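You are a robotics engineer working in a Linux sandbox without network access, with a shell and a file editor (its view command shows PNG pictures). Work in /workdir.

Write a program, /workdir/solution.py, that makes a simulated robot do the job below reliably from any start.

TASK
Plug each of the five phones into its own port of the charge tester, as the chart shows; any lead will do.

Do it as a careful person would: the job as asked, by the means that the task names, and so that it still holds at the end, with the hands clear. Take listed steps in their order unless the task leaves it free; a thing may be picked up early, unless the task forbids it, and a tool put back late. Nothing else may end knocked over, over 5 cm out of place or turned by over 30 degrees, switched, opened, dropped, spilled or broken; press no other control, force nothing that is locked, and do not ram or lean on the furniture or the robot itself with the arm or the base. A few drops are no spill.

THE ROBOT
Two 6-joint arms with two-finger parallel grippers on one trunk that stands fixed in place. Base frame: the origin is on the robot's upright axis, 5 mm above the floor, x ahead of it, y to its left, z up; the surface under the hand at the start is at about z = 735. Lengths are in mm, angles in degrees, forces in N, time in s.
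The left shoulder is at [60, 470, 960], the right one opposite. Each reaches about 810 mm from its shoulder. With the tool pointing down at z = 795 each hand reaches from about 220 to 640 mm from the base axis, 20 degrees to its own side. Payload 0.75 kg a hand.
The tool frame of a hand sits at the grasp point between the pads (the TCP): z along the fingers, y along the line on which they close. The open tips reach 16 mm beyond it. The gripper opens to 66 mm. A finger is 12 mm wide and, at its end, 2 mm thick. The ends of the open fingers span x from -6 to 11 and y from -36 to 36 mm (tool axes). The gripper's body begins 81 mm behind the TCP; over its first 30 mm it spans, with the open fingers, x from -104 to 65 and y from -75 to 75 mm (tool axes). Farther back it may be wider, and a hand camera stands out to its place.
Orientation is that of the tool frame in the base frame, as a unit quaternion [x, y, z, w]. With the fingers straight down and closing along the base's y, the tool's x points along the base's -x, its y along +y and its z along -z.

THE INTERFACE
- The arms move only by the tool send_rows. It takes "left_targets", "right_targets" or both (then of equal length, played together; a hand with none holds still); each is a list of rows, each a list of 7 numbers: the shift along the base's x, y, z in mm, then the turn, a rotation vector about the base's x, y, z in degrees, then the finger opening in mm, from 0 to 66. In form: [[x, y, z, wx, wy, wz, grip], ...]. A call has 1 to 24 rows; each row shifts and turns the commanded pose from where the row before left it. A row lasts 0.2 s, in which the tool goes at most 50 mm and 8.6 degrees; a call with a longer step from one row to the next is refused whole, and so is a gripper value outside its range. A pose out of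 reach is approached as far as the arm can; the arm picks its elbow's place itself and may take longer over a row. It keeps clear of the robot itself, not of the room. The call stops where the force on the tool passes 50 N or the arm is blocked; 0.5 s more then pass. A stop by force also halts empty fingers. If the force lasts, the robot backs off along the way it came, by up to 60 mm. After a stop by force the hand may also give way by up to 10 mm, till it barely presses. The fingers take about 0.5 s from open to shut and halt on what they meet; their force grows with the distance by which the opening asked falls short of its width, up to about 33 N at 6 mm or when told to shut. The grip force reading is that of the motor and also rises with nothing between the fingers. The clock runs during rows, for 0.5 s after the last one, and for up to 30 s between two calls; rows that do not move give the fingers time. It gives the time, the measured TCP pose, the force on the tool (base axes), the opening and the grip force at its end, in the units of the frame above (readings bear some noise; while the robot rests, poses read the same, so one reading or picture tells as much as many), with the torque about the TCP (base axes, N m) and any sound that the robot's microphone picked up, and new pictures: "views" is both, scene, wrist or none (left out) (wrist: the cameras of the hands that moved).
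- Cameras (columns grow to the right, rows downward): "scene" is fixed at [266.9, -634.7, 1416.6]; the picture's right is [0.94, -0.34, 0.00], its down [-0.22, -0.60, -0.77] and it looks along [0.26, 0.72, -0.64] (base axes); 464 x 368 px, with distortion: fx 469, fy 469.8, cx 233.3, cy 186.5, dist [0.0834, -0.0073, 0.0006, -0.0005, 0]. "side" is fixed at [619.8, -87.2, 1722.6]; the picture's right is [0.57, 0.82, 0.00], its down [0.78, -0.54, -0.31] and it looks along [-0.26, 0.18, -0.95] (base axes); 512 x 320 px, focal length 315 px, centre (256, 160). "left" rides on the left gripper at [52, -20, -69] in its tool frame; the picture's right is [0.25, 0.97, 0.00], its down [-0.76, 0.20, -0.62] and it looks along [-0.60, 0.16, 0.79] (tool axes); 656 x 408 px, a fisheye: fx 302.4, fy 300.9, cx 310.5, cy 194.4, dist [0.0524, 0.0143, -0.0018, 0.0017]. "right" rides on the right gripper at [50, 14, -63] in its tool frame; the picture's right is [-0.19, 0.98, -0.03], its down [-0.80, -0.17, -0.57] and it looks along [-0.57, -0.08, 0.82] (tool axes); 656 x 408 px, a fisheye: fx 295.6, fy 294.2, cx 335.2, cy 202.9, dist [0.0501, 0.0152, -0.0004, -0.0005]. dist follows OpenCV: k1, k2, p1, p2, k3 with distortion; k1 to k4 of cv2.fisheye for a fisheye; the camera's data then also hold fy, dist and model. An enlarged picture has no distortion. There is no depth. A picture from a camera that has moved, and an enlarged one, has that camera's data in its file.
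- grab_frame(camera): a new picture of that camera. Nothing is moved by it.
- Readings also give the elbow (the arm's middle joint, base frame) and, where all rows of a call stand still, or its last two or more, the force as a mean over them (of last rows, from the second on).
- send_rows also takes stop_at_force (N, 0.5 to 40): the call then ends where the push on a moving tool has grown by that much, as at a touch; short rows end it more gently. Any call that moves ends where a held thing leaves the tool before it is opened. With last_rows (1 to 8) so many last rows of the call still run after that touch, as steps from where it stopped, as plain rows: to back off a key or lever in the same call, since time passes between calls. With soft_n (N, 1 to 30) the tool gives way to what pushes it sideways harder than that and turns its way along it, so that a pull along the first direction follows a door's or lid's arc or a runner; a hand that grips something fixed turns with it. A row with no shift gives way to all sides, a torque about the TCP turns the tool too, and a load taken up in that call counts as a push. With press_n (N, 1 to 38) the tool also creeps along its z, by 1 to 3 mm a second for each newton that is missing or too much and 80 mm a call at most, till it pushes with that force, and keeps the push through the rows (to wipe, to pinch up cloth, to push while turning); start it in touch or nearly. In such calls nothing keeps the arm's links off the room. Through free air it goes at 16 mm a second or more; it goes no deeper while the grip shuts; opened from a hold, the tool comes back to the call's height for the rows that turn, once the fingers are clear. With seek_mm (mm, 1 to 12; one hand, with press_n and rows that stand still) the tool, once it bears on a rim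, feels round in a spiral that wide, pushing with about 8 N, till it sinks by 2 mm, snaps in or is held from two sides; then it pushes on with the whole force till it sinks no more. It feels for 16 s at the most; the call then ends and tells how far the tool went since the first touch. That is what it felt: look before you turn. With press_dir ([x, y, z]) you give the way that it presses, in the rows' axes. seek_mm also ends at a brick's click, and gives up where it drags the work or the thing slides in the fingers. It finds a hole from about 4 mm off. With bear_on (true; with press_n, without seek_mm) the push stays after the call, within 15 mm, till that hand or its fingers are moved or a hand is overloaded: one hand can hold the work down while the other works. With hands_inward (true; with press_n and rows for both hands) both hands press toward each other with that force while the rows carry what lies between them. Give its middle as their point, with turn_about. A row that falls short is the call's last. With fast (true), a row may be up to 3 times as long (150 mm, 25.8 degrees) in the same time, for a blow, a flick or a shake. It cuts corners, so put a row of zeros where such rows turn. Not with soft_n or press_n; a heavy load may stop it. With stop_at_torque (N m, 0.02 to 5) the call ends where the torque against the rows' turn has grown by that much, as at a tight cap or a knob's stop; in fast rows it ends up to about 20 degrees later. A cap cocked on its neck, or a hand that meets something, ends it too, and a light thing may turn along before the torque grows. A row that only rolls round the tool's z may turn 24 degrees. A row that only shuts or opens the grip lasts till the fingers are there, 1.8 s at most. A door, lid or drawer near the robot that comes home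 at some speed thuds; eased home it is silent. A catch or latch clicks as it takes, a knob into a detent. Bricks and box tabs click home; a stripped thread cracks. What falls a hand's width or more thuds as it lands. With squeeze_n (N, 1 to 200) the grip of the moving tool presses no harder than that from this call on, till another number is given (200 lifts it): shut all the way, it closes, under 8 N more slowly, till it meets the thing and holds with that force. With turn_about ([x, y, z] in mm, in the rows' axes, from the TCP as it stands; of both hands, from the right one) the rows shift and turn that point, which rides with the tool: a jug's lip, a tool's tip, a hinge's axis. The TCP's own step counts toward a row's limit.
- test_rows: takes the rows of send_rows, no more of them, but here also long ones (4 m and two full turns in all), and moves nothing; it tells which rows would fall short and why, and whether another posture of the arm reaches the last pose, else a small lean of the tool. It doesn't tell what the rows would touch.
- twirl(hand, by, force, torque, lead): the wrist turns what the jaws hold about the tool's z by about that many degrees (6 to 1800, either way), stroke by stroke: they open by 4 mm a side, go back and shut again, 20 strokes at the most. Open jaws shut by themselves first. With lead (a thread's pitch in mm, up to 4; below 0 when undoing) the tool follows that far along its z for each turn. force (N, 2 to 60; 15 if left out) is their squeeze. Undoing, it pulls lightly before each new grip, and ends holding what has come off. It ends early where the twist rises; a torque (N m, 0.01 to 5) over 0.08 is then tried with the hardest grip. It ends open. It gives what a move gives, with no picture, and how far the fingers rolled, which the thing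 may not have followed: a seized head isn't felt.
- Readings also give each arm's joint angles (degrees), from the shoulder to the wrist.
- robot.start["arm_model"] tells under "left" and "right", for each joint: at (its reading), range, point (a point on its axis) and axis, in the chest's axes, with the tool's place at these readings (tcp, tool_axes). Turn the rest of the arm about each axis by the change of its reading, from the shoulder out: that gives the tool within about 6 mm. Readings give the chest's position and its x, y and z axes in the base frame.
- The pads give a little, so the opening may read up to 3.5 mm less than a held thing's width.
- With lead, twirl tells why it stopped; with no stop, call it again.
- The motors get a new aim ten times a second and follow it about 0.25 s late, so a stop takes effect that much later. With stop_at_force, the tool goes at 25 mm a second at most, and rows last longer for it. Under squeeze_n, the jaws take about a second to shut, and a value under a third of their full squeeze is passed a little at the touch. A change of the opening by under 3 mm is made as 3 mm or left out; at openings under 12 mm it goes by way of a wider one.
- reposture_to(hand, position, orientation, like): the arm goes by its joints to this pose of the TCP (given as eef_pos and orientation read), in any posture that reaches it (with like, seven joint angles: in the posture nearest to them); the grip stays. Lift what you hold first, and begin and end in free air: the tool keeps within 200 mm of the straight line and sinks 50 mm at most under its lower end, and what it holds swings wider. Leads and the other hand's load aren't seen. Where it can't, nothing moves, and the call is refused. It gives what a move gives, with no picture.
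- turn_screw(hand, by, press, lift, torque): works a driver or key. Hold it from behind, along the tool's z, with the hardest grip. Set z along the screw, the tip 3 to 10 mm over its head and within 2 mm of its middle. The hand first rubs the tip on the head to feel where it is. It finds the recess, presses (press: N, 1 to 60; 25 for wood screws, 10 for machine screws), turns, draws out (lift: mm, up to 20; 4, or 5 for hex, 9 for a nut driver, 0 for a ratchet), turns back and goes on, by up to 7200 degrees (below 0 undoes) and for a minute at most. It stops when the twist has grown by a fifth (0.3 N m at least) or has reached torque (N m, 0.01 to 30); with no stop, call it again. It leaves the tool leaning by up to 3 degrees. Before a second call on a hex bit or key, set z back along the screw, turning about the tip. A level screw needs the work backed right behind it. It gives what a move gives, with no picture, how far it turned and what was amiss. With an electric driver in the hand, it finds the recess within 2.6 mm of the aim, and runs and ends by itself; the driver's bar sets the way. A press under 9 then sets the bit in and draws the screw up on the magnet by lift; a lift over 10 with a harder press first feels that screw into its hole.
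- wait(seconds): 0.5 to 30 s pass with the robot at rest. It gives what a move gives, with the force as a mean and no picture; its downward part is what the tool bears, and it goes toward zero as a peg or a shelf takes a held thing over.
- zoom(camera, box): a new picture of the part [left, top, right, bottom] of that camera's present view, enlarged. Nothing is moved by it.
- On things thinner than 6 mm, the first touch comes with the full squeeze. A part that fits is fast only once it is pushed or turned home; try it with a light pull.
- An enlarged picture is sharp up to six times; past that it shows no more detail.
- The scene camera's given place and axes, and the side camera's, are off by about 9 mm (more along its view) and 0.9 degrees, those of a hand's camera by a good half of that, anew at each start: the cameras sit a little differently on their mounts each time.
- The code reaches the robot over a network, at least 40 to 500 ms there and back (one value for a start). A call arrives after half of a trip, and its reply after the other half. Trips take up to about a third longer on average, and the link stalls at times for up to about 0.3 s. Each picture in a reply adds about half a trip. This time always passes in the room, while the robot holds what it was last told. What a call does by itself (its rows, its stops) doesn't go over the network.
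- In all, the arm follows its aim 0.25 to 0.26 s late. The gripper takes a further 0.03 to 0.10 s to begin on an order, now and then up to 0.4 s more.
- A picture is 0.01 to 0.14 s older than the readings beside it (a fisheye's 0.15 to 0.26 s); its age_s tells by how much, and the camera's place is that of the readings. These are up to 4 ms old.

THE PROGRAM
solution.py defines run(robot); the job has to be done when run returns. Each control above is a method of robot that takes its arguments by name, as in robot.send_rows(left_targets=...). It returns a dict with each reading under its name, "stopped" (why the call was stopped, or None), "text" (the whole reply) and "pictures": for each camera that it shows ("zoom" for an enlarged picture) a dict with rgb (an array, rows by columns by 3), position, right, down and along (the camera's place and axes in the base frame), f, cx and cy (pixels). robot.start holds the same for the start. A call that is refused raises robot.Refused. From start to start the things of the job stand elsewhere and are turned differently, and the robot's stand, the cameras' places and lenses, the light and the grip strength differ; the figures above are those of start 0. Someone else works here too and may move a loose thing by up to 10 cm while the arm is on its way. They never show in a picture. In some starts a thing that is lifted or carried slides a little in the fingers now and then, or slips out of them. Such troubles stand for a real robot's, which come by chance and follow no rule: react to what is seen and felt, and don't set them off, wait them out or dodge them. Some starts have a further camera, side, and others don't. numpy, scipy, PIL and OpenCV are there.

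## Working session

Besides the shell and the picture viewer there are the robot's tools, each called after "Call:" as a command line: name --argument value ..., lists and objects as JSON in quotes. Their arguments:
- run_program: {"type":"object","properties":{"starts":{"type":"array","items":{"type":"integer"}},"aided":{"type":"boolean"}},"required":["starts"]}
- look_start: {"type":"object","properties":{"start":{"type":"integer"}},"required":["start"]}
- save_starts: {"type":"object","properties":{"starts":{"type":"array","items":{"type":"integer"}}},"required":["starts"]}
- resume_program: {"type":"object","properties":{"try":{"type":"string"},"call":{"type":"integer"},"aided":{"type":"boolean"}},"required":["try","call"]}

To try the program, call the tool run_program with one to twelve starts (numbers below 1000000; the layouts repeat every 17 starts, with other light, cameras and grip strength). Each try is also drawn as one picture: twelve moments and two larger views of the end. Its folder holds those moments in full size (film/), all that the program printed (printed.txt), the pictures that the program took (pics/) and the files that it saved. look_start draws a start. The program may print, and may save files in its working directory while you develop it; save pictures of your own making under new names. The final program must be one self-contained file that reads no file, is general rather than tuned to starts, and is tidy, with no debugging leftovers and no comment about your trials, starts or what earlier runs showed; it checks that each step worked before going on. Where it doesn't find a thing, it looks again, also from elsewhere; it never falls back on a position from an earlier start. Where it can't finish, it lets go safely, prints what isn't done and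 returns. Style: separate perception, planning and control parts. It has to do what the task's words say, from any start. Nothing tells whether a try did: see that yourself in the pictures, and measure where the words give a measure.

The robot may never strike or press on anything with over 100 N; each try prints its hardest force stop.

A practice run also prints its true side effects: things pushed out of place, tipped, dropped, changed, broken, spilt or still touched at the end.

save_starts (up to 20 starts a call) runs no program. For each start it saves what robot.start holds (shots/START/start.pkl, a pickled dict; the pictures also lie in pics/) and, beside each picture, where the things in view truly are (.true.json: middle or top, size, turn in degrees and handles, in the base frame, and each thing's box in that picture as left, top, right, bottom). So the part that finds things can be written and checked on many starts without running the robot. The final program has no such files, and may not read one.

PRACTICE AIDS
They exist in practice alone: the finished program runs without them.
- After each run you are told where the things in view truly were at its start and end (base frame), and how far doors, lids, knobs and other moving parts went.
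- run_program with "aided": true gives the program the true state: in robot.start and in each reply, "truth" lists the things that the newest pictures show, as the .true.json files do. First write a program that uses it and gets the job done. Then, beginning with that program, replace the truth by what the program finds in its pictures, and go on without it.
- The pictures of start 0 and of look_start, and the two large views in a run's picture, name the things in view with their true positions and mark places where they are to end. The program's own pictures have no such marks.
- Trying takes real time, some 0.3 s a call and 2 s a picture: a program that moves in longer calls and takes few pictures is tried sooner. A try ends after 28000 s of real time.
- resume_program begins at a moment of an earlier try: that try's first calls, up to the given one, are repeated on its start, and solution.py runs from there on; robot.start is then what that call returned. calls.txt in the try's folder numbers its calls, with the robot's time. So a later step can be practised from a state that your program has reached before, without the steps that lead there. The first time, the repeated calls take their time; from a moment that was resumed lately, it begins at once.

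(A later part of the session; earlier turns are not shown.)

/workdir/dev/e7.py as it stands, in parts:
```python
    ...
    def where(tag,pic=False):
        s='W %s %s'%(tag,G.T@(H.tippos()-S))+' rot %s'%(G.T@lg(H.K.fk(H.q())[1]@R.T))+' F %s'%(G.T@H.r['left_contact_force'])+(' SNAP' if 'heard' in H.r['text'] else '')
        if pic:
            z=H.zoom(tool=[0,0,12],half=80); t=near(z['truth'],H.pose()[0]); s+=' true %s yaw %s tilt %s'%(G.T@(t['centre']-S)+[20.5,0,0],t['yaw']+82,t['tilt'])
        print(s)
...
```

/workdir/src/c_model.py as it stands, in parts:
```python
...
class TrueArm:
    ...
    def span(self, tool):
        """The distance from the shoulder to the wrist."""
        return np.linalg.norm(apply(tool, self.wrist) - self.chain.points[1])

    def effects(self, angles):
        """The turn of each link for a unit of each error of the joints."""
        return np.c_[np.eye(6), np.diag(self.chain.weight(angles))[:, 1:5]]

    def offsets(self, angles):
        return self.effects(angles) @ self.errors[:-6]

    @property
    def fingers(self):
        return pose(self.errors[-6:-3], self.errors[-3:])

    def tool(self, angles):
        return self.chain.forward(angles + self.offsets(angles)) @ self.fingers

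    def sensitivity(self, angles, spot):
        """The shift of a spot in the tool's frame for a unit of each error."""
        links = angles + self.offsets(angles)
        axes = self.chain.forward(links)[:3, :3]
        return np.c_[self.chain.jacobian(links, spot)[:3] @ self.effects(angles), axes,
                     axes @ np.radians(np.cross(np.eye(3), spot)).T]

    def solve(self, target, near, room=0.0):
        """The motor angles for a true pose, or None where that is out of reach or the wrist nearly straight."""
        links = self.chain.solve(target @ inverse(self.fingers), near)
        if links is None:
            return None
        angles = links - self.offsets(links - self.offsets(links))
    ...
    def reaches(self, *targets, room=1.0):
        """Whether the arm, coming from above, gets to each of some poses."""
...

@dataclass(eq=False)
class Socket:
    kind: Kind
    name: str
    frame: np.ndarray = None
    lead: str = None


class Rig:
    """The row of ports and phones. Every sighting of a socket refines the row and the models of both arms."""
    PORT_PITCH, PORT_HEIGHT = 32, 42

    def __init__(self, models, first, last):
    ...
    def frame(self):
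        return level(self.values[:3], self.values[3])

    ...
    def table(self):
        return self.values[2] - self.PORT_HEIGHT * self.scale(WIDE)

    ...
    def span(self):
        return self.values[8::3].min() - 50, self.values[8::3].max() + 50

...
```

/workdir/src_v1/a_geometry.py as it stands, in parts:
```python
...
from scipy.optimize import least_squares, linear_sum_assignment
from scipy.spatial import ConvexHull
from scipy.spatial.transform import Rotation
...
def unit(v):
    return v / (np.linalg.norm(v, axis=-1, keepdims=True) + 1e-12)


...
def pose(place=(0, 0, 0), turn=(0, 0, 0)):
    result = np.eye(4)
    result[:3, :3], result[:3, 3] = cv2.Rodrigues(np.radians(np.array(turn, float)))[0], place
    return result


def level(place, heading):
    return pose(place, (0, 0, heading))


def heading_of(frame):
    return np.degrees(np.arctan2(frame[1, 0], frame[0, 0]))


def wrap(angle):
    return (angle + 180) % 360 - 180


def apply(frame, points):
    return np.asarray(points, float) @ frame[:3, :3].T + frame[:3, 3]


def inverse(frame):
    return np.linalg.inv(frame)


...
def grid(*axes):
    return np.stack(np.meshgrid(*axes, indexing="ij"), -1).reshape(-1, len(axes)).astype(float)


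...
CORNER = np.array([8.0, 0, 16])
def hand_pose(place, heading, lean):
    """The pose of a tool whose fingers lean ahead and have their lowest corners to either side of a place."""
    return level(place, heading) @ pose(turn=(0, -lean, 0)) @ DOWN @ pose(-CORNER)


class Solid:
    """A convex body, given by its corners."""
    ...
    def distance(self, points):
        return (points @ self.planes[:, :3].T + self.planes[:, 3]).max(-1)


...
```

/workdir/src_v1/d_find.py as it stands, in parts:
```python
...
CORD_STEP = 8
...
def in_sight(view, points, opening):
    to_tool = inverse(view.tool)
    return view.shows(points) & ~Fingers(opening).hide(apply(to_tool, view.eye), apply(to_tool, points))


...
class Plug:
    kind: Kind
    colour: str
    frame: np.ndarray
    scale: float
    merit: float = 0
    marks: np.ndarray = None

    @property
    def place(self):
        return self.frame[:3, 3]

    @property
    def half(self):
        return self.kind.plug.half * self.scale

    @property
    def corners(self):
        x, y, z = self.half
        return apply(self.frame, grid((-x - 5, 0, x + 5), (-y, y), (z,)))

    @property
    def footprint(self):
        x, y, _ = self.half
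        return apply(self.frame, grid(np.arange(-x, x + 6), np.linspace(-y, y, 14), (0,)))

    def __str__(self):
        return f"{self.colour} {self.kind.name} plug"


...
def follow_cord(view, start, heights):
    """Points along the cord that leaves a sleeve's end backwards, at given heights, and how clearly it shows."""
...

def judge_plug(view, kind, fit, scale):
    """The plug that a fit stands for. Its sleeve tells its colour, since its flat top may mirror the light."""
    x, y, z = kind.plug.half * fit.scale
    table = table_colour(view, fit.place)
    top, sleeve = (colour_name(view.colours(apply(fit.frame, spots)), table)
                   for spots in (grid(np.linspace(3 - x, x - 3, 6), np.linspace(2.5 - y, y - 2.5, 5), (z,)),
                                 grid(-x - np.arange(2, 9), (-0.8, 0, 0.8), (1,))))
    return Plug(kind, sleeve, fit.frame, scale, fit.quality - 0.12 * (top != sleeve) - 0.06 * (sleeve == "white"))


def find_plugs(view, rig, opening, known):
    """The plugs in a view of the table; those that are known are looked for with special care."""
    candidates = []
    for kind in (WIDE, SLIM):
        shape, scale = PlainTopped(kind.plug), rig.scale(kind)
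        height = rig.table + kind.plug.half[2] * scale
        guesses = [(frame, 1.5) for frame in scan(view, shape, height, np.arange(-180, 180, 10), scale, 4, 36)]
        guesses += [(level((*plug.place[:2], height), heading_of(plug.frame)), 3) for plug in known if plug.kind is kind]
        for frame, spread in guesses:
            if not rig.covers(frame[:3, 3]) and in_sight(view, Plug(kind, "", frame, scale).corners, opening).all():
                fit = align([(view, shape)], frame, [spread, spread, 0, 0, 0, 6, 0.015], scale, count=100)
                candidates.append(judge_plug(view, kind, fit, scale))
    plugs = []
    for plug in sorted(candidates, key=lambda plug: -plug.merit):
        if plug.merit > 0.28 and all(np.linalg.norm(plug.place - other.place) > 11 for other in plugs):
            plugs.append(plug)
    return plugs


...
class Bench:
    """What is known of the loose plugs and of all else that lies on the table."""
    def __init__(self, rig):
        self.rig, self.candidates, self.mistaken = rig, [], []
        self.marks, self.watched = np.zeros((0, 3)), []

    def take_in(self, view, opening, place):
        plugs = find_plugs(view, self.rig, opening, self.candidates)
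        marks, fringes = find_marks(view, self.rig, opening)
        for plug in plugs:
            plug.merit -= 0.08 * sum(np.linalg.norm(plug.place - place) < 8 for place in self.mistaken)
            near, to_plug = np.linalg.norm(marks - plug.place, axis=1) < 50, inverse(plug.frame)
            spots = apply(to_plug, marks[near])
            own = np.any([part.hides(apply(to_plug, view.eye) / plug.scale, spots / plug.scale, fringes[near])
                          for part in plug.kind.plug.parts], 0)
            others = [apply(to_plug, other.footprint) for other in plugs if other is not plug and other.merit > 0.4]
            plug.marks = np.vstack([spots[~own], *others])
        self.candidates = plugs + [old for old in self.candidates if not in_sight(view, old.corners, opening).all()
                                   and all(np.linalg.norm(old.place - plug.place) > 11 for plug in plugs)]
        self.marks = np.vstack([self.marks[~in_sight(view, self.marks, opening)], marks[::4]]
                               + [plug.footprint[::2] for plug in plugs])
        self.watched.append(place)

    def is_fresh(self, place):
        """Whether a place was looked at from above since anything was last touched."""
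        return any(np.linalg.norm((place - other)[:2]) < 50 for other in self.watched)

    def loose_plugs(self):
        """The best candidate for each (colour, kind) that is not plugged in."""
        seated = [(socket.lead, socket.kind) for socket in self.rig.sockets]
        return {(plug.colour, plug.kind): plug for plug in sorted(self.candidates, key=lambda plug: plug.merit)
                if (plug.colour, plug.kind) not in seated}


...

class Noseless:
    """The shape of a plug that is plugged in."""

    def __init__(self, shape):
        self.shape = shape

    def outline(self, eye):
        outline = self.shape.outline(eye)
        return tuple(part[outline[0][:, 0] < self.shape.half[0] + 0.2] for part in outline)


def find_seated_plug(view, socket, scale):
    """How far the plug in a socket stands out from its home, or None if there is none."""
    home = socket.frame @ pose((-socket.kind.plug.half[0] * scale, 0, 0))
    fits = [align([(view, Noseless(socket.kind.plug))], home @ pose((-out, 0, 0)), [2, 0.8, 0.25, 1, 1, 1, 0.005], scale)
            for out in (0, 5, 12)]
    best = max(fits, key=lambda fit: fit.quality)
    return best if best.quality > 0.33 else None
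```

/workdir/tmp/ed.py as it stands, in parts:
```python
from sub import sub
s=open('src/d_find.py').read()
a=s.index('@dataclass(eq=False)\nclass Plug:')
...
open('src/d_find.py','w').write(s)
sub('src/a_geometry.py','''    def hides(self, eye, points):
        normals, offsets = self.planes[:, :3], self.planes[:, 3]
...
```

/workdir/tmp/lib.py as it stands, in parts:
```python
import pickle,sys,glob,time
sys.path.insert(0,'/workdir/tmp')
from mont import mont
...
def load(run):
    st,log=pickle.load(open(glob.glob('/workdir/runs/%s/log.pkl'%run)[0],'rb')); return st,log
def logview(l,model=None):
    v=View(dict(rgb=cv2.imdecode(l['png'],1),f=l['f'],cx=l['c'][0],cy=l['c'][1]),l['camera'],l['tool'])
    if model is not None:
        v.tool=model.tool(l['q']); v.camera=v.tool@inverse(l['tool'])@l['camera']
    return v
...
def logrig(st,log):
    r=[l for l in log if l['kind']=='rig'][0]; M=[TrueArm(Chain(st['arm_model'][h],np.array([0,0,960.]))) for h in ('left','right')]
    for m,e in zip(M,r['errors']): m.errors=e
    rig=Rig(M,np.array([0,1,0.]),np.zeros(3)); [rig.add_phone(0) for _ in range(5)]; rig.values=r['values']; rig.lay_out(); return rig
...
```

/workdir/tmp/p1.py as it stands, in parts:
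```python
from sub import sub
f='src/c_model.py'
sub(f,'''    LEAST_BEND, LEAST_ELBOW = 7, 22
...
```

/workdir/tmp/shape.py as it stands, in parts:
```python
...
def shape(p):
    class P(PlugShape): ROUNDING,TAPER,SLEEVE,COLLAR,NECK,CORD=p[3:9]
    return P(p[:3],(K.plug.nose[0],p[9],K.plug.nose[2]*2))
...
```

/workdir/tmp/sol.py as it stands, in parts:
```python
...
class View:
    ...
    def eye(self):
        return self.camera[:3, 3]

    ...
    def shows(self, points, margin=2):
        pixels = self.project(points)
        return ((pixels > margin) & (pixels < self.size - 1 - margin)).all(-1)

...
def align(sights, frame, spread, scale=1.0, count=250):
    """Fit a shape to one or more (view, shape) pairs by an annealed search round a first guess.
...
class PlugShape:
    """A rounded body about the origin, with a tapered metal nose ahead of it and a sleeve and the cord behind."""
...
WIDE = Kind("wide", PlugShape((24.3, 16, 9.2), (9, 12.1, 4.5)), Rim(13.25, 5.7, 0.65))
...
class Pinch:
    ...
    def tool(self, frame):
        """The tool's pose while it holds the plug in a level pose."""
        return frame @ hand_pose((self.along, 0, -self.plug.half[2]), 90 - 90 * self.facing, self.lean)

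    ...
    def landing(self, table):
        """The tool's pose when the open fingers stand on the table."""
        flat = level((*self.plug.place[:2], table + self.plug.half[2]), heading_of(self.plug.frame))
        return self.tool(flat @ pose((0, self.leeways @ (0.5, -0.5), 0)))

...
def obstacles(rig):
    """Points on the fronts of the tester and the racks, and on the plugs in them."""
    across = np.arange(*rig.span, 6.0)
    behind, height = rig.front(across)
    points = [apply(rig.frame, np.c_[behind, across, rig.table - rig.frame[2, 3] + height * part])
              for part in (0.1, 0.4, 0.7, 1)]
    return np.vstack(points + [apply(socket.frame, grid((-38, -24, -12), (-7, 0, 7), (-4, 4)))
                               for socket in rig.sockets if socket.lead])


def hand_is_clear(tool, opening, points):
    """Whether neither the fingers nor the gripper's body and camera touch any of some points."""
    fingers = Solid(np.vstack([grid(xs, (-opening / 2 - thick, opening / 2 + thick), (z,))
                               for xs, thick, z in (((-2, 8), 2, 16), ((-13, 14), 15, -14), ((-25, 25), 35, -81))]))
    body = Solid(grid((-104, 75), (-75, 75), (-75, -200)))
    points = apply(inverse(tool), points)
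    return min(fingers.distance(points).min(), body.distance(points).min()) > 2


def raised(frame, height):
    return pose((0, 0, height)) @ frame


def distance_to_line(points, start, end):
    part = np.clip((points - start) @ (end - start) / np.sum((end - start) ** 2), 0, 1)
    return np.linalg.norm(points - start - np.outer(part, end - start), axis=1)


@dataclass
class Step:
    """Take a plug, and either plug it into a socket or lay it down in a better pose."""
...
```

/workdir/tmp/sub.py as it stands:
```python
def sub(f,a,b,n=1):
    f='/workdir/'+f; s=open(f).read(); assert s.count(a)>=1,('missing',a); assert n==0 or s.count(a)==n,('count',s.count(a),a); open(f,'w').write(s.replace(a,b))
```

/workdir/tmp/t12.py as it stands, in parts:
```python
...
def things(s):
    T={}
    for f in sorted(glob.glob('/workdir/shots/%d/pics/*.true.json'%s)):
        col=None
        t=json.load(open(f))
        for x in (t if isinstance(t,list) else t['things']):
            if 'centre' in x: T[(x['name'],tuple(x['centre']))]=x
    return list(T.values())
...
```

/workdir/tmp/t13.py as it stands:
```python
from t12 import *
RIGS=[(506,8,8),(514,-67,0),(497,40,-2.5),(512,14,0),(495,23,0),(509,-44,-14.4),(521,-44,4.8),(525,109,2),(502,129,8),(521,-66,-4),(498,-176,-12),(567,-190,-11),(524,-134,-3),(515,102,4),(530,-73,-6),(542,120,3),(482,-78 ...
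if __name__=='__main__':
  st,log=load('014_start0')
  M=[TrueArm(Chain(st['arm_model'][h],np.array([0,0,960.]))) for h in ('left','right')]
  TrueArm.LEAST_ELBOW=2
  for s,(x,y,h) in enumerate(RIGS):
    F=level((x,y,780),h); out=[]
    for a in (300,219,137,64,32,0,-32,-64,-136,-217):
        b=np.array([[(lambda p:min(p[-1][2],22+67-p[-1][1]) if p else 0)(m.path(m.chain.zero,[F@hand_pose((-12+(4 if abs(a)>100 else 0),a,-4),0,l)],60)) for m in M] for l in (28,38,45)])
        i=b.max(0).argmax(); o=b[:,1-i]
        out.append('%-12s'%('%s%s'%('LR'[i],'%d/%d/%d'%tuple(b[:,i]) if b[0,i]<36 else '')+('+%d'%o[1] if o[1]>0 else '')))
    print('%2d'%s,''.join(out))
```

```bash
cd /workdir && cat > tmp/p2.py <<'E'
from sub import sub
sub('src/a_geometry.py','from scipy.spatial import ConvexHull','from scipy.spatial import ConvexHull, KDTree')
sub('src/a_geometry.py','''def heading_of(frame):
    return np.degrees(np.arctan2(frame[1, 0], frame[0, 0]))
''','''def raised(frame, height):
    return pose((0, 0, height)) @ frame


def bearing(vector):
    return np.degrees(np.arctan2(vector[..., 1], vector[..., 0]))


def heading_of(frame):
    return bearing(frame[:, 0])
''')
sub('src/c_model.py','''    lead: str = None
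''','''    lead: str = None
    skew: float = 0

    def entry(self, side):
        """How a plug stands in the mouth: straight, unless the arm on that side only reaches it a little askew."""
        return pose(turn=-side * self.skew * np.array([1, 0, 1]))
''')
f='src/d_find.py'
sub(f,'''    merit: float = 0
    marks: np.ndarray = None
''','''    merit: float = 0
    cord: np.ndarray = None
    marks: np.ndarray = None
''')
sub(f,'''@dataclass(eq=False)
class Plug:
''','''@dataclass(eq=False)
class Plug:
    """A loose plug. Its marks are the spots near it and its cord where something else lies, in its own frame."""
''')
sub(f,'''    def __str__(self):
        return f"{self.colour} {self.kind.name} plug"
''','''    @property
    def pivot(self):
        """The place on the cord round which the plug swings when it is moved."""
        return self.cord[np.linalg.norm(self.cord - self.place, axis=1).argmax()]

    def off_cord(self, points):
        spine = np.vstack([self.place, self.cord])[:, :2]
        return KDTree(np.linspace(spine[:-1], spine[1:], 8).reshape(-1, 2)).query(points[:, :2])[0]

    def __str__(self):
        return f"{self.colour} {self.kind.name} plug"
''')
sub(f,'''def judge_plug(''','''def sag(lengths):
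    """How high a cord hangs above the table at so many mm from a plug that is plugged in."""
    part = np.clip(lengths / 150, 0, 1)
    return 2 + 39 * (1 - part) ** 3 * (1 + 3 * part)


def judge_plug(''')
sub(f,'''        if plug.merit > 0.28 and all(np.linalg.norm(plug.place - other.place) > 11 for other in plugs):
            plugs.append(plug)
    return plugs
''','''        if plug.merit > 0.26 and all(np.linalg.norm(plug.place - other.place) > 11 for other in plugs):
            plug.cord, merit = follow_cord(view, plug.frame @ pose((-plug.half[0] - 8, 0, 0)), [rig.table + 2.5] * 20)
            plug.merit += 0.25 * min(merit - 0.8, 0.15)
            plugs += [plug] * int(plug.merit > 0.28)
    return plugs
''')
sub(f,'''        self.marks, self.watched = np.zeros((0, 3)), []
''','''        self.marks, self.watched, self.hanging = np.zeros((0, 3)), [], {}

    def trace_hanging(self, view, opening):
        for socket in self.hanging:
            if in_sight(view, apply(socket.frame, grid((-22, -36), (0,), (0,))), opening).all():
                heights = self.rig.table + sag(CORD_STEP * np.arange(1, 25))
                cord, merit = follow_cord(view, socket.frame @ pose((-31, 0, 0)), heights)
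                if merit > 0.5 and view.shows(cord[:11]).all():
                    self.hanging[socket] = cord
''')
sub(f,'''            near, to_plug = np.linalg.norm(marks - plug.place, axis=1) < 50, inverse(plug.frame)
''','''            distances, to_plug = plug.off_cord(marks), inverse(plug.frame)
            near = (distances > 2.6 + fringes) & (distances < 32)
''')
sub(f,'''        self.watched.append(place)
''','''        self.trace_hanging(view, opening)
        self.watched.append(place)
''')
s=open('/workdir/'+f).read(); i=s.index('class Noseless')
s=s[:i]+'''class Noseless:
    """The shape of a plug that is plugged in."""

    def __init__(self, shape):
        self.shape = shape

    def outline(self, eye):
        outline = self.shape.outline(eye)
        return tuple(part[outline[0][:, 0] < self.shape.half[0] + 0.2] for part in outline)


def find_seated_plug(view, socket, scale):
    """The pose of the front of a plug's body in the frame of its socket, or None if the socket is empty."""
    front = pose((socket.kind.plug.half[0] * scale, 0, 0))
    best, most = None, 0.33
    for out, turn, droop in ((0, 0, 0), (4, 0, 4), (4, 12, 4), (4, -12, 4), (10, 0, 0), (17, 0, 0), (25, 0, 0)):
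        guess = socket.frame @ pose((-out, 0, 0), (0, -droop, turn)) @ inverse(front)
        spread = [2, 1, 0.5, 1, 2, 4, 0.005] if out else [1.5, 0.8, 0.25, 1, 1, 1, 0.005]
        fit = align([(view, Noseless(socket.kind.plug))], guess, spread, scale)
        merit = fit.quality - 0.05 * (out > 0)
        if merit > most:
            best, most = inverse(socket.frame) @ fit.frame @ front, merit
    return best


def is_home(seat):
    return seat is not None and seat[0, 3] > -0.8 and abs(heading_of(seat)) < 4


'''
open('/workdir/'+f,'w').write(s)
E
cd tmp && python p2.py && cd .. && cat > src/e_plan.py <<'E'
# ======================================================================================================================
# Planning
# ======================================================================================================================

LEANS = (28, 22, 34, 16, 40, 45, 10)
BODY_GRIP = -3
COVER_COST, HINDRANCE_COST, OUT_OF_REACH_COST, FAILURE_COST = 8, 6, 5, 2.5


def exposure(frames, cord, doubt):
    """How surely, from 0 to 1, a cord passes where the fingers would close on plugs in given poses."""
    x, y, z = np.moveaxis((cord - frames[..., None, :3, 3]) @ frames[..., :3, :3], -1, 0)
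    distances = np.hypot(x - np.clip(x, -30, -2), y) - np.interp(z, (0, 10), (4, 10)) - 0.4 * doubt
    return np.clip(1 - distances.min(-1) / doubt, 0, 1)


def hanging_course(plug, socket, table):
    """Where a plug's cord will hang once it is plugged in."""
    part = np.linspace(0, 1, 25)[:, None]
    start, bend = apply(socket.frame, [(-31, 0, 0), (-75, 0, 0)])
    course = (1 - part) ** 2 * start + 2 * part * (1 - part) * bend + part ** 2 * plug.pivot
    course[:, 2] = table + sag(np.linalg.norm((course - start)[:, :2], axis=1))
    return course


@dataclass(eq=False)
class Pinch:
    """A way of taking a lying plug by its body or cord. The spot is a pose on the table, in the plug's frame."""
    plug: Plug
    part: str
    spot: np.ndarray
    width: float
    lean: float

    def tool(self, frame):
        """The tool's pose while it holds the plug in a level pose."""
        return frame @ self.spot @ hand_pose((0, 0, 0), 0, self.lean)

    @functools.cached_property
    def gaps(self):
        """The free room for the fingers to the left and to the right."""
        x, y, _ = apply(inverse(self.spot), self.plug.marks).T
        beside = y[(x > -1.5 - 7 * np.tan(np.radians(self.lean + 11))) & (x < 10.5)]
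        return np.array([np.sort(np.r_[np.abs(beside[beside * side > 0]) - self.width / 2, [16] * 3])[2]
                         for side in (1, -1)])

    @property
    def leeways(self):
        return np.clip((self.gaps - 2.5) / 2, 1.5, 5)

    @property
    def opening(self):
        return self.width + self.leeways.sum()

    def landing(self, table):
        """The tool's pose when the open fingers stand on the table."""
        flat = level((*self.plug.place[:2], table + self.plug.half[2]), heading_of(self.plug.frame))
        return self.tool(flat) @ pose((0, self.leeways @ (0.5, -0.5), 0))

    @property
    def risk(self):
        return np.interp(self.gaps - 3 * (self.part == "cord"), (1.5, 3.5, 5.5, 9), (8, 5, 1.3, 0)).sum()


def body_pinches(plug, leans=LEANS):
    return [Pinch(plug, "body", pose((along, 0, -plug.half[2])), 2 * plug.half[1], lean)
            for along in (BODY_GRIP, -7, 0) for lean in leans]


def cord_pinches(plug, index):
    place = (*plug.cord[index, :2], plug.place[2] - plug.half[2])
    heading = bearing(plug.cord[index - 2] - plug.cord[index + 1])
    return [Pinch(plug, "cord", inverse(plug.frame) @ level(place, heading + turn), 2 * PlugShape.CORD, lean)
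            for turn in (0, 180) for lean in (12, 0, 25, 38)]


def shifts(plug, rig):
    """Ways to lay a plug down before the rig, about as its cord would turn it.

    Gives the poses to which it is carried, those in which it comes to rest and how unsure each way is.
    """
    spots = apply(rig.frame, grid(np.arange(-190, -40, 14.0), np.arange(*rig.span, 12.0), (0,)))
    spots[:, 2] = rig.table + plug.half[2]
    for other in rig.sockets:
        if other.lead == plug.colour:
            spots = spots[np.linalg.norm(spots - other.frame[:3, 3], axis=1) < 330]
    spots, turns = np.repeat(spots, 3, 0), np.tile((0, -20, 20), len(spots))
    headings = bearing(spots - plug.pivot) + wrap(heading_of(plug.frame) - bearing(plug.place - plug.pivot)) / 2 + turns
    rests = np.array([level(spot, heading) for spot, heading in zip(spots, headings)])
    pushed = np.linalg.norm(plug.place - plug.pivot) - np.linalg.norm(spots - plug.pivot, axis=1)
    return rests, rests, np.linalg.norm(spots - plug.place, axis=1) / 300 + np.abs(turns) / 40 + pushed.clip(0) / 30


def tows(plug, spot):
    """Ways to drag a plug backwards by a spot of its cord, in the same form. It trails behind like a cart."""
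    grip = (plug.frame @ spot)[:3, 3]
    length, carried, rests, doubts = np.linalg.norm(plug.place - grip), [], [], []
    for turn, way in itertools.product((0, -30, 30, -55, 55), (30, 45, 60, 80)):
        heading = bearing(plug.place - grip) + turn
        shift = apply(level((0, 0, 0), heading), (-way, 0, 0))
        lag = 2 * np.degrees(np.arctan(np.tan(np.radians(turn) / 2) * np.exp(-way / length)))
        place = apply(level(grip + shift, heading - lag), (length, 0, plug.half[2]))
        carried.append(pose(shift) @ plug.frame)
        rests.append(level(place, heading_of(plug.frame) + turn - lag))
        doubts.append(way / 100 + length / 200)
    return np.array(carried), np.array(rests), np.array(doubts)


def obstacles(rig):
    """Points on the fronts of the tester and the racks, and on the plugs in them."""
    across = np.arange(*rig.span, 6.0)
    behind, height = rig.front(across)
    points = [apply(rig.frame, np.c_[behind, across, rig.table - rig.frame[2, 3] + height * part])
              for part in (0.1, 0.4, 0.7, 1)]
    return np.vstack(points + [apply(socket.frame, grid((-38, -24, -12), (-7, 0, 7), (-4, 4)))
                               for socket in rig.sockets if socket.lead])


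def hand_is_clear(tool, opening, points):
    """Whether neither the fingers nor the gripper's body and camera touch any of some points."""
    fingers = Solid(np.vstack([grid(xs, (-opening / 2 - thick, opening / 2 + thick), (z,))
                               for xs, thick, z in (((-2, 8), 2, 16), ((-13, 14), 15, -14), ((-25, 25), 35, -81))]))
    body = Solid(grid((-104, 75), (-75, 75), (-75, -200)))
    points = apply(inverse(tool), points)
    return min(fingers.distance(points).min(), body.distance(points).min()) > 2


class Crossings:
    """Tells how much the cord of each loose plug, once that is plugged in, would hinder each of the others."""

    def __init__(self, wishes, table):
        self.plugs = list(wishes)
        self.frames = np.array([plug.frame for plug in wishes])
        self.courses = np.array([hanging_course(plug, socket, table) for plug, socket in wishes.items()])
        self.others = 1 - np.eye(len(wishes))
        mouths = np.array([socket.frame @ pose((-25, 0, -20)) for socket in wishes.values()])
        self.at_mouths = exposure(mouths, self.courses[:, None], 10) * self.others
        self.costs = self.at_mouths + HINDRANCE_COST * exposure(self.frames, self.courses[:, None], 18) * self.others

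    def hindrance(self, plug):
        return self.costs[self.plugs.index(plug)].sum()

    @staticmethod
    def tangle(costs):
        """The hindrance that remains when the plug that hinders least always goes first."""
        left, total = np.ones(costs.shape[:-1]), 0
        for _ in range(costs.shape[-1]):
            sums = np.where(left, (costs * left[..., None, :]).sum(-1), np.inf)
            np.put_along_axis(left, sums.argmin(-1)[..., None], 0, -1)
            total = total + sums.min(-1)
        return total

    def change(self, plug, rests):
        """How much more hindrance there would be with a plug in each of some other poses."""
        index, costs = self.plugs.index(plug), np.tile(self.costs, (len(rests), 1, 1))
        covered = exposure(rests[:, None], self.courses, 18) * self.others[index]
        costs[:, :, index] = self.at_mouths[:, index] + HINDRANCE_COST * covered
        cords = np.linspace(rests[:, :3, 3], plug.pivot, 25, axis=1)
        lying = exposure(self.frames, cords[:, None], 14) @ self.others[index]
        return self.tangle(costs) - self.tangle(self.costs) + 0.2 * covered.sum(1) + 3 * lying


@dataclass
class Step:
    """Take a plug and plug it into its socket, or, given a goal for the tool, bring it to rest in a better pose."""
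    cost: float
    arm: object
    pinch: Pinch
    socket: Socket
    goal: np.ndarray = None
    rest: np.ndarray = None

    @property
    def places(self):
        frames = (self.pinch.plug.frame, self.pinch.plug.frame @ self.pinch.spot, self.rest)
        return [frame[:3, 3] for frame in frames if frame is not None]


class Planner:
    def __init__(self, arms, rig, bench, pairs):
        self.arms, self.rig, self.bench, self.pairs = arms, rig, bench, pairs
        self.servers = {socket: self.find_servers(socket) for socket in rig.sockets}
        self.failures, self.moves = collections.Counter(), collections.Counter()

    def find_servers(self, socket):
        """Each (arm, lean) with which a plug gets into a socket."""
        for socket.skew in range(6):
            servers = [(arm, lean) for arm in self.arms for lean in LEANS if arm.model.reaches(
                *(socket.frame @ socket.entry(arm.side) @ hand_pose((x, 0, -4), 0, lean) for x in (-45, -12)))]
            if servers:
                break
        return servers

    def arms_for(self, place):
        return sorted(self.arms, key=lambda arm: -arm.side * place[1])

    def wishes(self):
        """The socket for each loose plug. A lead with one end in is bound; the others go to the phones in the order
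        in which they lie."""
        plugs = self.bench.loose_plugs()
        leads = {socket.lead: pair for pair in self.pairs for socket in pair if socket.lead}
        colours = sorted({plug.colour for plug in plugs} - set(leads))
        pairs = [pair for pair in self.pairs if pair not in leads.values()]

        def way(colour, phone):
            ends = [plug for plug in plugs if plug.colour == colour]
            middle = np.mean([plug.cord[-8:] for plug in ends], (0, 1))
            return np.sum((middle - phone.frame[:3, 3]) ** 2) - 1e6 * sum(plug.merit for plug in ends)

        costs = np.reshape([way(colour, phone) for colour in colours for _, phone in pairs], (len(colours), len(pairs)))
        leads.update({colours[i]: pairs[j] for i, j in zip(*linear_sum_assignment(costs))})
        return {plug: socket for plug in plugs for socket in leads.get(plug.colour, ()) if socket.kind is plug.kind}

    def cover(self, frames):
        return COVER_COST * sum(exposure(frames, cord, 10) for cord in self.bench.hanging.values())

    def price(self, pinch):
        spot = raised(pinch.plug.frame @ pinch.spot, 4)
        crossing = sum(exposure(spot, other.cord, 6) for other in self.bench.loose_plugs() if other is not pinch.plug)
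        return pinch.risk + self.cover(spot) + 2 * crossing + FAILURE_COST * self.failures[str(pinch.plug), pinch.part]

    def takers(self, pinches, servers=None):
        """Each (price, arm, pinch) that can be carried out, the safest first."""
        points = obstacles(self.rig)
        for price, pinch in sorted(zip(map(self.price, pinches), pinches), key=lambda pair: round(2 * pair[0])):
            landing = pinch.landing(self.rig.table)
            for arm in self.arms_for(pinch.plug.place):
                if ((servers is None or (arm, pinch.lean) in servers) and arm.model.reaches(raised(landing, 80), landing)
                        and hand_is_clear(landing, pinch.opening, points)):
                    yield price, arm, pinch

    def plugging(self, plug, socket):
        return next((Step(*taker, socket) for taker in self.takers(body_pinches(plug), self.servers[socket])), None)

    def remoteness(self, frames, socket):
        """How far poses of a plug are from the easy reach of the arms that serve its socket."""
        excess = np.min([arm.model.span(frames @ hand_pose((BODY_GRIP, 0, -4), 0, lean)) - arm.model.stretch
                         for arm, lean in self.servers[socket]], 0)
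        return np.interp(excess, (-65, -45, -15, 400), (0, 0.7, OUT_OF_REACH_COST, OUT_OF_REACH_COST + 16))

    def awkwardness(self, plug, socket, rests):
        """How hard it would be to plug a plug in from each of some poses."""
        marks = self.bench.marks[(plug.off_cord(self.bench.marks) > 6)
                                 & (np.abs(apply(inverse(plug.frame), self.bench.marks) / (26, 14, 99)).max(1) > 1)]
        axes = rests[:, None, :3, 3] + rests[:, None, :3, 0] * np.array([[-12], [0], [8]])
        room = KDTree(marks).query(axes)[0].min(1)
        return np.interp(room, (10, 18, 30), (7, 2, 0)) + self.cover(rests) + self.remoteness(rests, socket)

    def can_plug_from(self, rest, socket):
        return any(arm.model.reaches(raised(tool, 80), tool) and hand_is_clear(tool, 26, obstacles(self.rig))
                   for arm, lean in self.servers[socket] for tool in [rest @ hand_pose((BODY_GRIP, 0, -4), 0, lean)])

    def best_way(self, takers, socket, carried, rests, costs):
        """The cheapest of some ways to move a plug that can be carried out, as (cost, step)."""
        best = np.inf, None
        for index in np.argsort(costs):
            if costs[index] >= best[0]:
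                break
            for price, arm, pinch in takers:
                goal = pinch.tool(carried[index])
                if arm.model.reaches(raised(goal, 60), goal) and hand_is_clear(goal, 26, obstacles(self.rig)):
                    cost = costs[index] + price - takers[0][0] + 1.5 * (not self.can_plug_from(rests[index], socket))
                    best = min(best, (cost, Step(price, arm, pinch, socket, goal, rests[index])), key=lambda way: way[0])
                    break
        return best

    def improvements(self, plug, socket, crossings, trouble):
        """Steps that leave a plug with less trouble than it has or causes where it lies."""
        spots = sorted((cord_pinches(plug, index) for index in range(3, 16)),
                       key=lambda pinches: self.price(pinches[0]) + np.linalg.norm(pinches[0].spot[:3, 3]) / 100)
        for pinches in [body_pinches(plug, (22, 10, 34, 0, 42))] + spots[:5:2]:
            takers = list(itertools.islice(self.takers(pinches), 7))
            if takers:
                by_cord = pinches[0].part == "cord"
                carried, rests, doubts = tows(plug, pinches[0].spot) if by_cord else shifts(plug, self.rig)
                costs = doubts + self.awkwardness(plug, socket, rests) + crossings.change(plug, rests)
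                costs += by_cord * self.cover(carried @ pinches[0].spot @ pose((0, 0, 8))) / 2
                cost, step = self.best_way(takers, socket, carried, rests, np.where(costs < trouble - 1, costs, np.inf))
                if cost < trouble - 1:
                    step.cost += 2.5 + self.moves[str(plug)] - 0.25 * min(trouble - cost, 6)
                    yield cost, step

    def setting_down(self, arm, pinch, socket):
        """The step that lays a held plug on a free spot, or None."""
        carried, rests, doubts = shifts(pinch.plug, self.rig)
        costs = doubts + self.awkwardness(pinch.plug, socket, rests)
        return self.best_way([(0, arm, pinch)], socket, carried, rests, costs)[1]

    def next_step(self):
        """Plug in what is safe to take and hinders no other plug. Plugs that have to change arms are passed on while
        there is room; others are only moved to make way where nothing is easy."""
        wishes = self.wishes()
        if not wishes:
            return None
        crossings = Crossings(wishes, self.rig.table)
        direct = {plug: self.plugging(plug, socket) for plug, socket in wishes.items()}
        steps = [replace(step, cost=step.cost + crossings.hindrance(plug)) for plug, step in direct.items() if step]

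        def rank(step):
            plug = step.pinch.plug
            return step.cost + 0.4 * (not self.bench.is_fresh(plug.place)) + np.interp(plug.merit, (0.33, 0.42), (4, 0))

        for plug, socket in wishes.items():
            if not direct[plug]:
                trouble = max(self.remoteness(plug.frame, socket), OUT_OF_REACH_COST) + 3
                steps += [replace(step, cost=step.cost + cost - 2.7)
                          for cost, step in self.improvements(plug, socket, crossings, trouble)]
        if min(map(rank, steps), default=np.inf) > 1.6:
            steps += [step for plug, socket in wishes.items() if direct[plug]
                      for _, step in self.improvements(plug, socket, crossings, direct[plug].cost)]
        return min(steps, key=rank, default=None)


E
cat > tmp/p3.py <<'E'
from sub import sub
sub('src/c_model.py','''        return np.linalg.norm(apply(tool, self.wrist) - self.chain.points[1])''','''        return np.linalg.norm(tool[..., :3, :3] @ self.wrist + tool[..., :3, 3] - self.chain.points[1], axis=-1)''')
sub('src/d_find.py','''        """The best candidate for each (colour, kind) that is not plugged in."""''','''        """The best candidate of each colour and kind that is not plugged in."""''')
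sub('src/d_find.py','''        return {(plug.colour, plug.kind): plug for plug in sorted(self.candidates, key=lambda plug: plug.merit)
                if (plug.colour, plug.kind) not in seated}''','''        best = {(plug.colour, plug.kind): plug for plug in sorted(self.candidates, key=lambda plug: plug.merit)}
        return [plug for key, plug in best.items() if key not in seated]''')
E
cd tmp && python p3.py && cat > sim.py <<'E'
# offline planner check: sim.py RUN lastview  -> replays top views up to lastview, prints the plan under an ideal world
from lib import *
class A:
    def __init__(s,h,m): s.name=h; s.side=1 if h=='left' else -1; s.model=m; s.chain=m.chain
def setup(run):
    st,log=load(run); rig=logrig(st,log); arms=[A(h,m) for h,m in zip(('left','right'),rig.models)]
    P=sorted(rig.phones,key=lambda p:-p.frame[1,3]); pairs=list(zip(rig.ports,[P[i] for i in (1,0,4,2,3)]))
    for a,b in pairs: b.name='phone '+a.name[-1]
    return st,log,rig,arms,pairs
def desc(s,rig):
    p=s.pinch; R=lambda F:'(%d,%d,%d)'%(*apply(inverse(rig.frame),F[:3,3])[:2],wrap(heading_of(F)-heading_of(rig.frame)))
    return '%-16s %s %s %s@%d lean %d gaps %s cost %.1f -> %s'%(str(p.plug)[:-5],R(p.plug.frame),s.arm.name[0],p.part,p.spot[0,3],p.lean,p.gaps.round(),s.cost,s.socket.name if s.rest is None else 'REST'+R(s.rest))
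def picture(bench,step=None,k=1.3):
    rig=bench.rig; im=np.full((int(330*k),int(760*k),3),255,np.uint8)
    px=lambda P:(np.c_[400-apply(inverse(rig.frame),P)[:,1],20-apply(inverse(rig.frame),P)[:,0]]*k).astype(np.int32)
    for u in px(bench.marks): cv2.circle(im,tuple(u.tolist()),0,(190,190,190),-1)
    C=dict(white=(0,180,220),blue=(255,80,0),black=(0,0,0),green=(0,160,0),purple=(200,0,160))
    for s in rig.sockets:
        cv2.polylines(im,[px(apply(s.frame,[(5,0,0),(-30 if s.lead else 0,0,0)]))],False,C.get(s.lead,(99,99,99)),6)
        if s in bench.hanging: cv2.polylines(im,[px(bench.hanging[s])],False,C.get(s.lead,(0,0,255)),2)
    for p in bench.loose_plugs():
        cv2.polylines(im,[px(p.cord)],False,C.get(p.colour,(0,0,255)),1); cv2.polylines(im,[px(p.corners[[0,1,5,4]])],True,C.get(p.colour,(0,0,255)),1+(p.kind is WIDE))
    if step:
        cv2.arrowedLine(im,*[tuple(u) for u in px(np.array([(step.pinch.plug.frame@step.pinch.spot)[:3,3],step.socket.frame[:3,3] if step.goal is None else apply(step.goal,CORNER)])).tolist()],(0,0,255),1)
    return im
def play(bench,pl,n=16,show=True):
    ims=[]; rig=bench.rig; out=[]
    for i in range(n):
        t=time.time(); s=pl.next_step(); ims.append(picture(bench,s,.7))
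        if not s: break
        out.append(s)
        if show: print(desc(s,rig),'%.1fs'%(time.time()-t))
        p=s.pinch.plug
        if s.rest is None:
            s.socket.lead=p.colour; bench.hanging[s.socket]=hanging_course(p,s.socket,rig.table); bench.candidates=[c for c in bench.candidates if str(c)!=str(p)]
        else:
            pv=p.pivot; p.frame=s.rest; pl.moves[str(p)]+=1; pv=p.place+unit(pv-p.place)*180; p.cord=np.linspace(apply(p.frame,(-20,0,0)),pv,21)
        remark(bench)
    return ims,out
def remark(bench):
    def thick(c):
        d=np.linspace(c[:-1],c[1:],6).reshape(-1,3); return np.vstack([d+o for o in ((0,1.8,0),(0,-1.8,0))])*(1,1,0)+(0,0,bench.rig.table+2)
    L=bench.loose_plugs(); own={p:np.vstack([thick(p.cord),p.footprint]) for p in L}; H=[thick(c) for c in bench.hanging.values()]+[np.zeros((1,3))]
    bench.marks=np.vstack(list(own.values())+H)
    for p in L: p.marks=apply(inverse(p.frame),np.vstack([own[q] for q in L if q is not p]+H))
def tile(ims,cols):
    ims=ims+[ims[0]*0]*(-len(ims)%cols); cv2.imwrite('/workdir/tmp/m.png',np.vstack([np.hstack([cv2.copyMakeBorder(i,1,1,1,1,0) for i in ims[r:r+cols]]) for r in range(0,len(ims),cols)]))
if __name__=='__main__':
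    st,log,rig,arms,pairs=setup(sys.argv[1]); bench=Bench(rig)
    for l in log:
        if l['kind']=='view' and l['tag']=='look_down' and l['index']<=int(sys.argv[2]): bench.take_in(logview(l),l['width'],l['place'])
    print([(str(p),round(p.merit,2)) for p in bench.loose_plugs()]); bench.watched=[]
    tile(play(bench,Planner(arms,rig,bench,pairs))[0],3)
E
python sim.py 014_start0 39
```

```text
[('purple wide plug', np.float64(0.36)), ('white slim plug', np.float64(0.4)), ('black slim plug', np.float64(0.41)), ('purple slim plug', np.float64(0.52)), ('blue wide plug', np.float64(0.56)), ('white wide plug', np.float64(0.58)), ('black wide plug', np.float64(0.59)), ('blue slim plug', np.float64(0.63)), ('green slim plug', np.float64(0.63)), ('green wide plug', np.float64(0.67))]
green slim       (-50,-52,-8) r body@-3 lean 28 gaps [16. 16.] cost 0.0 -> phone 5 0.5s
green wide       (-91,24,5) r body@-3 lean 28 gaps [16. 16.] cost 0.0 -> port 5 0.5s
black wide       (-82,54,-55) l body@-3 lean 22 gaps [16. 16.] cost 0.8 -> REST(-190,-2,-69) 0.5s
white wide       (-8,299,-11) l body@-3 lean 34 gaps [16. 16.] cost 1.0 -> REST(-176,129,-87) 2.6s
white slim       (-32,237,-4) l body@-3 lean 28 gaps [16. 16.] cost 0.0 -> phone 2 0.1s
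blue slim        (-68,136,-23) l body@-3 lean 28 gaps [16. 16.] cost 0.0 -> phone 1 0.1s
blue wide        (-35,151,-26) l body@-3 lean 28 gaps [16. 16.] cost 0.0 -> port 1 0.1s
white wide       (-176,129,-87) l body@-3 lean 28 gaps [16. 16.] cost 0.0 -> port 2 0.1s
black slim       (-137,41,3) l body@-3 lean 28 gaps [16. 16.] cost 0.0 -> phone 4 0.0s
black wide       (-190,-2,-69) r body@-3 lean 28 gaps [16. 16.] cost 0.6 -> port 4 0.0s
purple slim      (-77,-190,-5) r cord@-43 lean 12 gaps [16. 16.] cost 1.7 -> REST(-133,-198,17) 0.6s
purple slim      (-133,-198,17) r body@-3 lean 16 gaps [16. 16.] cost 0.0 -> phone 3 0.0s
purple wide      (-72,-172,-17) r body@-3 lean 28 gaps [16. 16.] cost 0.0 -> port 3 0.2s
```

View /workdir/tmp/m.png

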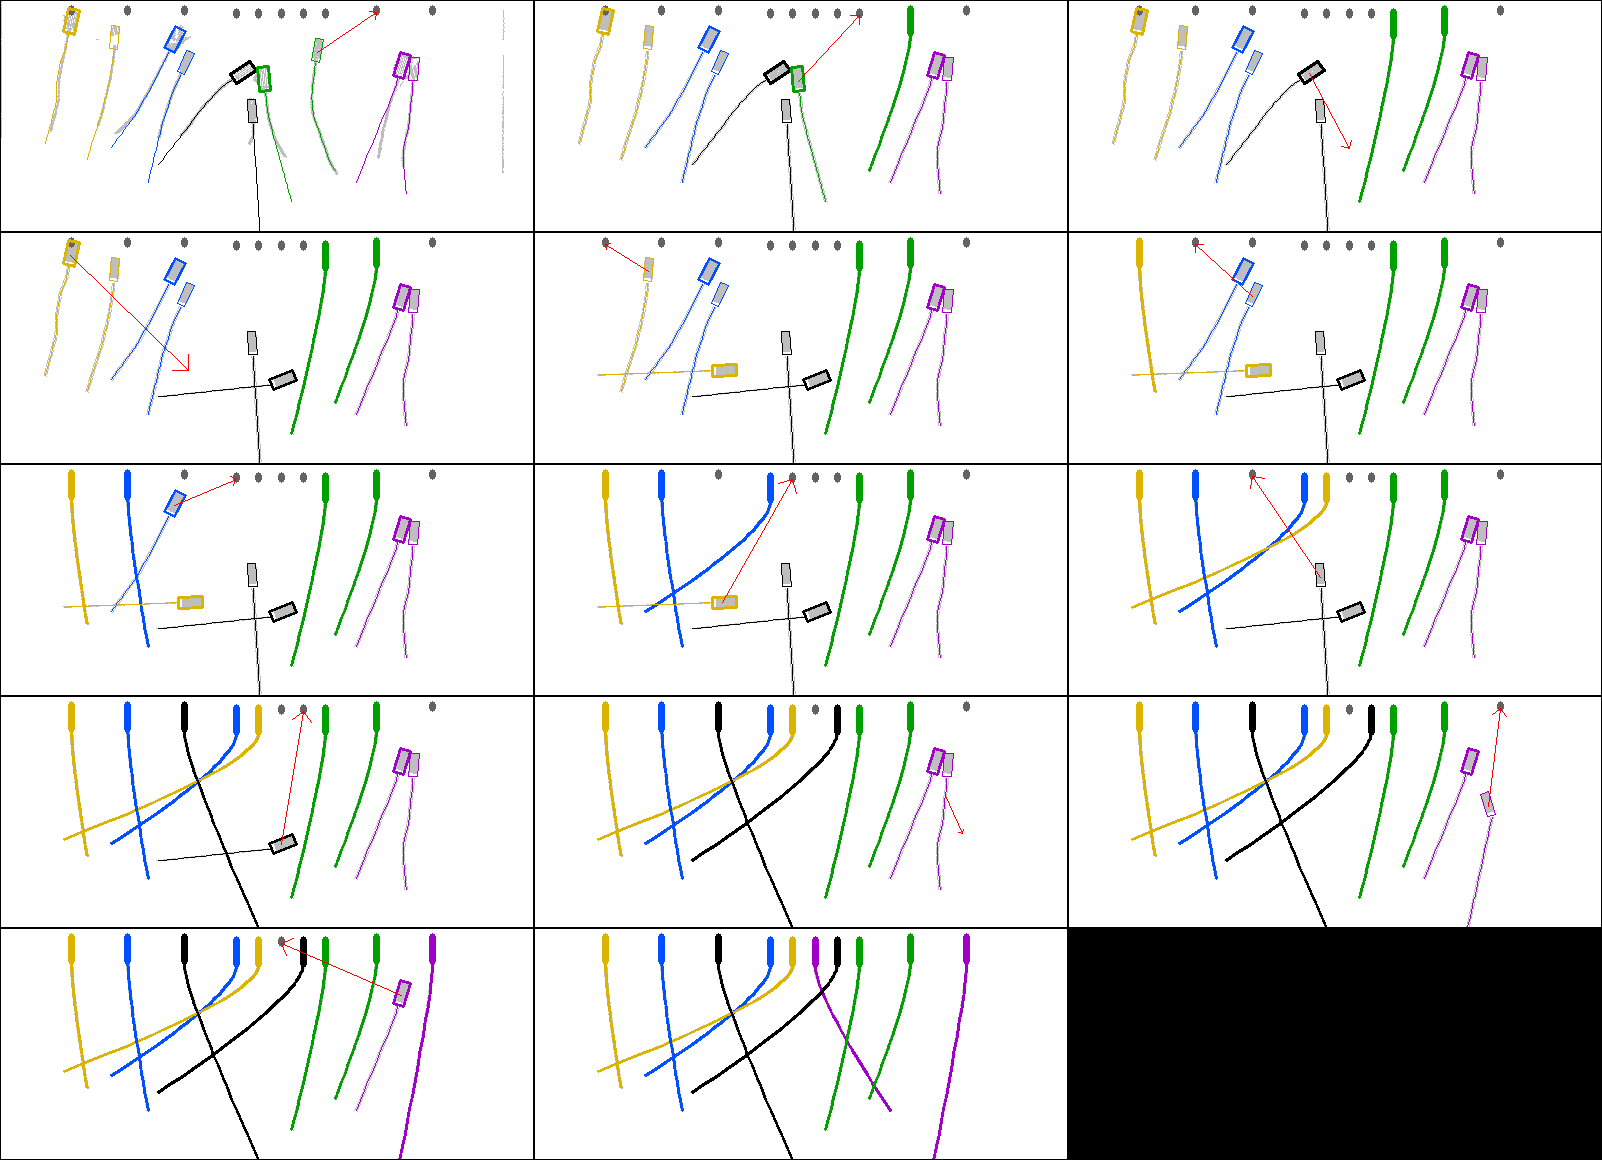

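```bash
cd /workdir/tmp && cat > t25.py <<'E'
from t13 import *
for s in (0,1,3,5,11):
    x,y,h=RIGS[s]; F=level((x,y,0),h)
    for t in things(s):
        if any(k in t['name'] for k in ('rack','tester','cased','cradle','stand','tray')) and np.hypot(t['centre'][0]-x,t['centre'][1]-y)<420 and (s==0 or 'cased' not in t['name']):
            print(s,t['name'],apply(inverse(F),t['centre']).round(),t['size'],wrap(t['yaw']-h),t['foot_top_z'])
print([ (s,t['name'][:4],t['tilt']) for s in range(17) for t in things(s) if 'plug' in t['name'] and t['tilt']>4])
E
python t25.py; grep -n "side effect\|pushed\|truly" -i ../runs/014_start0/printed.txt | head
```

```text
0 cased phone [ 75. 216. 775.] [68.0, 140.0, 13.0] -90.0 [768.0, 781.0]
[(0, 'wide', 90), (0, 'slim', 90), (0, 'wide', 90), (0, 'slim', 90), (0, 'wide', 90), (0, 'slim', 90), (0, 'wide', 90), (0, 'slim', 90), (0, 'wide', 90), (0, 'slim', 90), (1, 'wide', 87), (1, 'slim', 90), (1, 'wide', 90), (1, 'slim', 90), (1, 'wide', 90), (1, 'slim', 90), (1, 'wide', 90), (1, 'slim', 90), (1, 'wide', 90), (1, 'slim', 90), (2, 'wide', 90), (2, 'slim', 90), (2, 'wide', 90), (2, 'slim', 90), (2, 'wide', 90), (2, 'slim', 88), (2, 'wide', 90), (2, 'slim', 90), (2, 'wide', 90), (2, 'slim', 90), (3, 'wide', 90), (3, 'slim', 90), (3, 'wide', 90), (3, 'slim', 90), (3, 'wide', 90), (3, 'slim', 86), (3, 'wide', 90), (3, 'slim', 90), (3, 'wide', 90), (3, 'slim', 90), (4, 'wide', 90), (4, 'slim', 90), (4, 'wide', 90), (4, 'slim', 90), (4, 'wide', 90), (4, 'slim', 90), (4, 'wide', 90), (4, 'slim', 90), (4, 'wide', 90), (4, 'slim', 90), (5, 'wide', 90), (5, 'slim', 89), (5, 'wide', 90), (5, 'slim', 89), (5, 'wide', 90), (5, 'slim', 90), (5, 'wide', 90), (5, 'slim', 90), (5, 'wide', 90), (5, 'slim', 90), (6, 'wide', 90), (6, 'slim', 90), (6, 'wide',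 90), (6, 'slim', 88), (6, 'wide', 90), (6, 'slim', 90), (6, 'wide', 90), (6, 'slim', 90), (6, 'wide', 90), (6, 'slim', 90), (7, 'wide', 90), (7, 'slim', 86), (7, 'wide', 90), (7, 'slim', 90), (7, 'wide', 90), (7, 'slim', 89), (7, 'wide', 90), (7, 'slim', 90), (7, 'wide', 90), (7, 'slim', 89), (8, 'wide', 90), (8, 'slim', 90), (8, 'wide', 90), (8, 'slim', 90), (8, 'wide', 90), (8, 'slim', 90), (8, 'wide', 90), (8, 'slim', 90), (8, 'wide', 90), (8, 'slim', 89), (9, 'wide', 90), (9, 'slim', 85), (9, 'wide', 90), (9, 'slim', 90), (9, 'wide', 100), (9, 'slim', 90), (9, 'wide', 90), (9, 'slim', 90), (9, 'wide', 90), (9, 'slim', 90), (10, 'wide', 90), (10, 'slim', 89), (10, 'wide', 90), (10, 'slim', 90), (10, 'wide', 89), (10, 'slim', 92), (10, 'wide', 90), (10, 'slim', 90), (10, 'wide', 90), (10, 'slim', 90), (11, 'wide', 90), (11, 'slim', 87), (11, 'wide', 90), (11, 'slim', 90), (11, 'wide', 90), (11, 'slim', 90), (11, 'wide', 90), (11, 'slim', 90), (11, 'wide', 90), (11, 'slim', 90), (12, 'wide', 90), (12, 'slim', 90), (12, 'wide', 90), (12, 'slim', 90), (12, 'wide', 90), (12, 'slim', 90), (12, 'wide', 90), (12, 'slim', 90), (12, 'wide', 90), (12, 'slim', 90), (13, 'wide', 90), (13, 'slim', 90), (13, 'wide', 90), (13, 'slim', 90), (13, 'wide', 88), (13, 'slim', 87), (13, 'wide', 90), (13, 'slim', 90), (13, 'wide', 90), (13, 'slim', 90), (14, 'wide', 90), (14, 'slim', 90), (14, 'wide', 90), (14, 'slim', 90), (14, 'wide', 86), (14, 'slim', 79), (14, 'wide', 86), (14, 'slim', 90), (14, 'wide', 90), (14, 'slim', 90), (15, 'wide', 90), (15, 'slim', 90), (15, 'wide', 86), (15, 'slim', 90), (15, 'wide', 89), (15, 'slim', 90), (15, 'wide', 90), (15, 'slim', 88), (15, 'wide', 90), (15, 'slim', 90), (16, 'wide', 90), (16, 'slim', 90), (16, 'wide', 90), (16, 'slim', 90), (16, 'wide',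 90), (16, 'slim', 89), (16, 'wide', 90), (16, 'slim', 90), (16, 'wide', 90), (16, 'slim', 90)]
```

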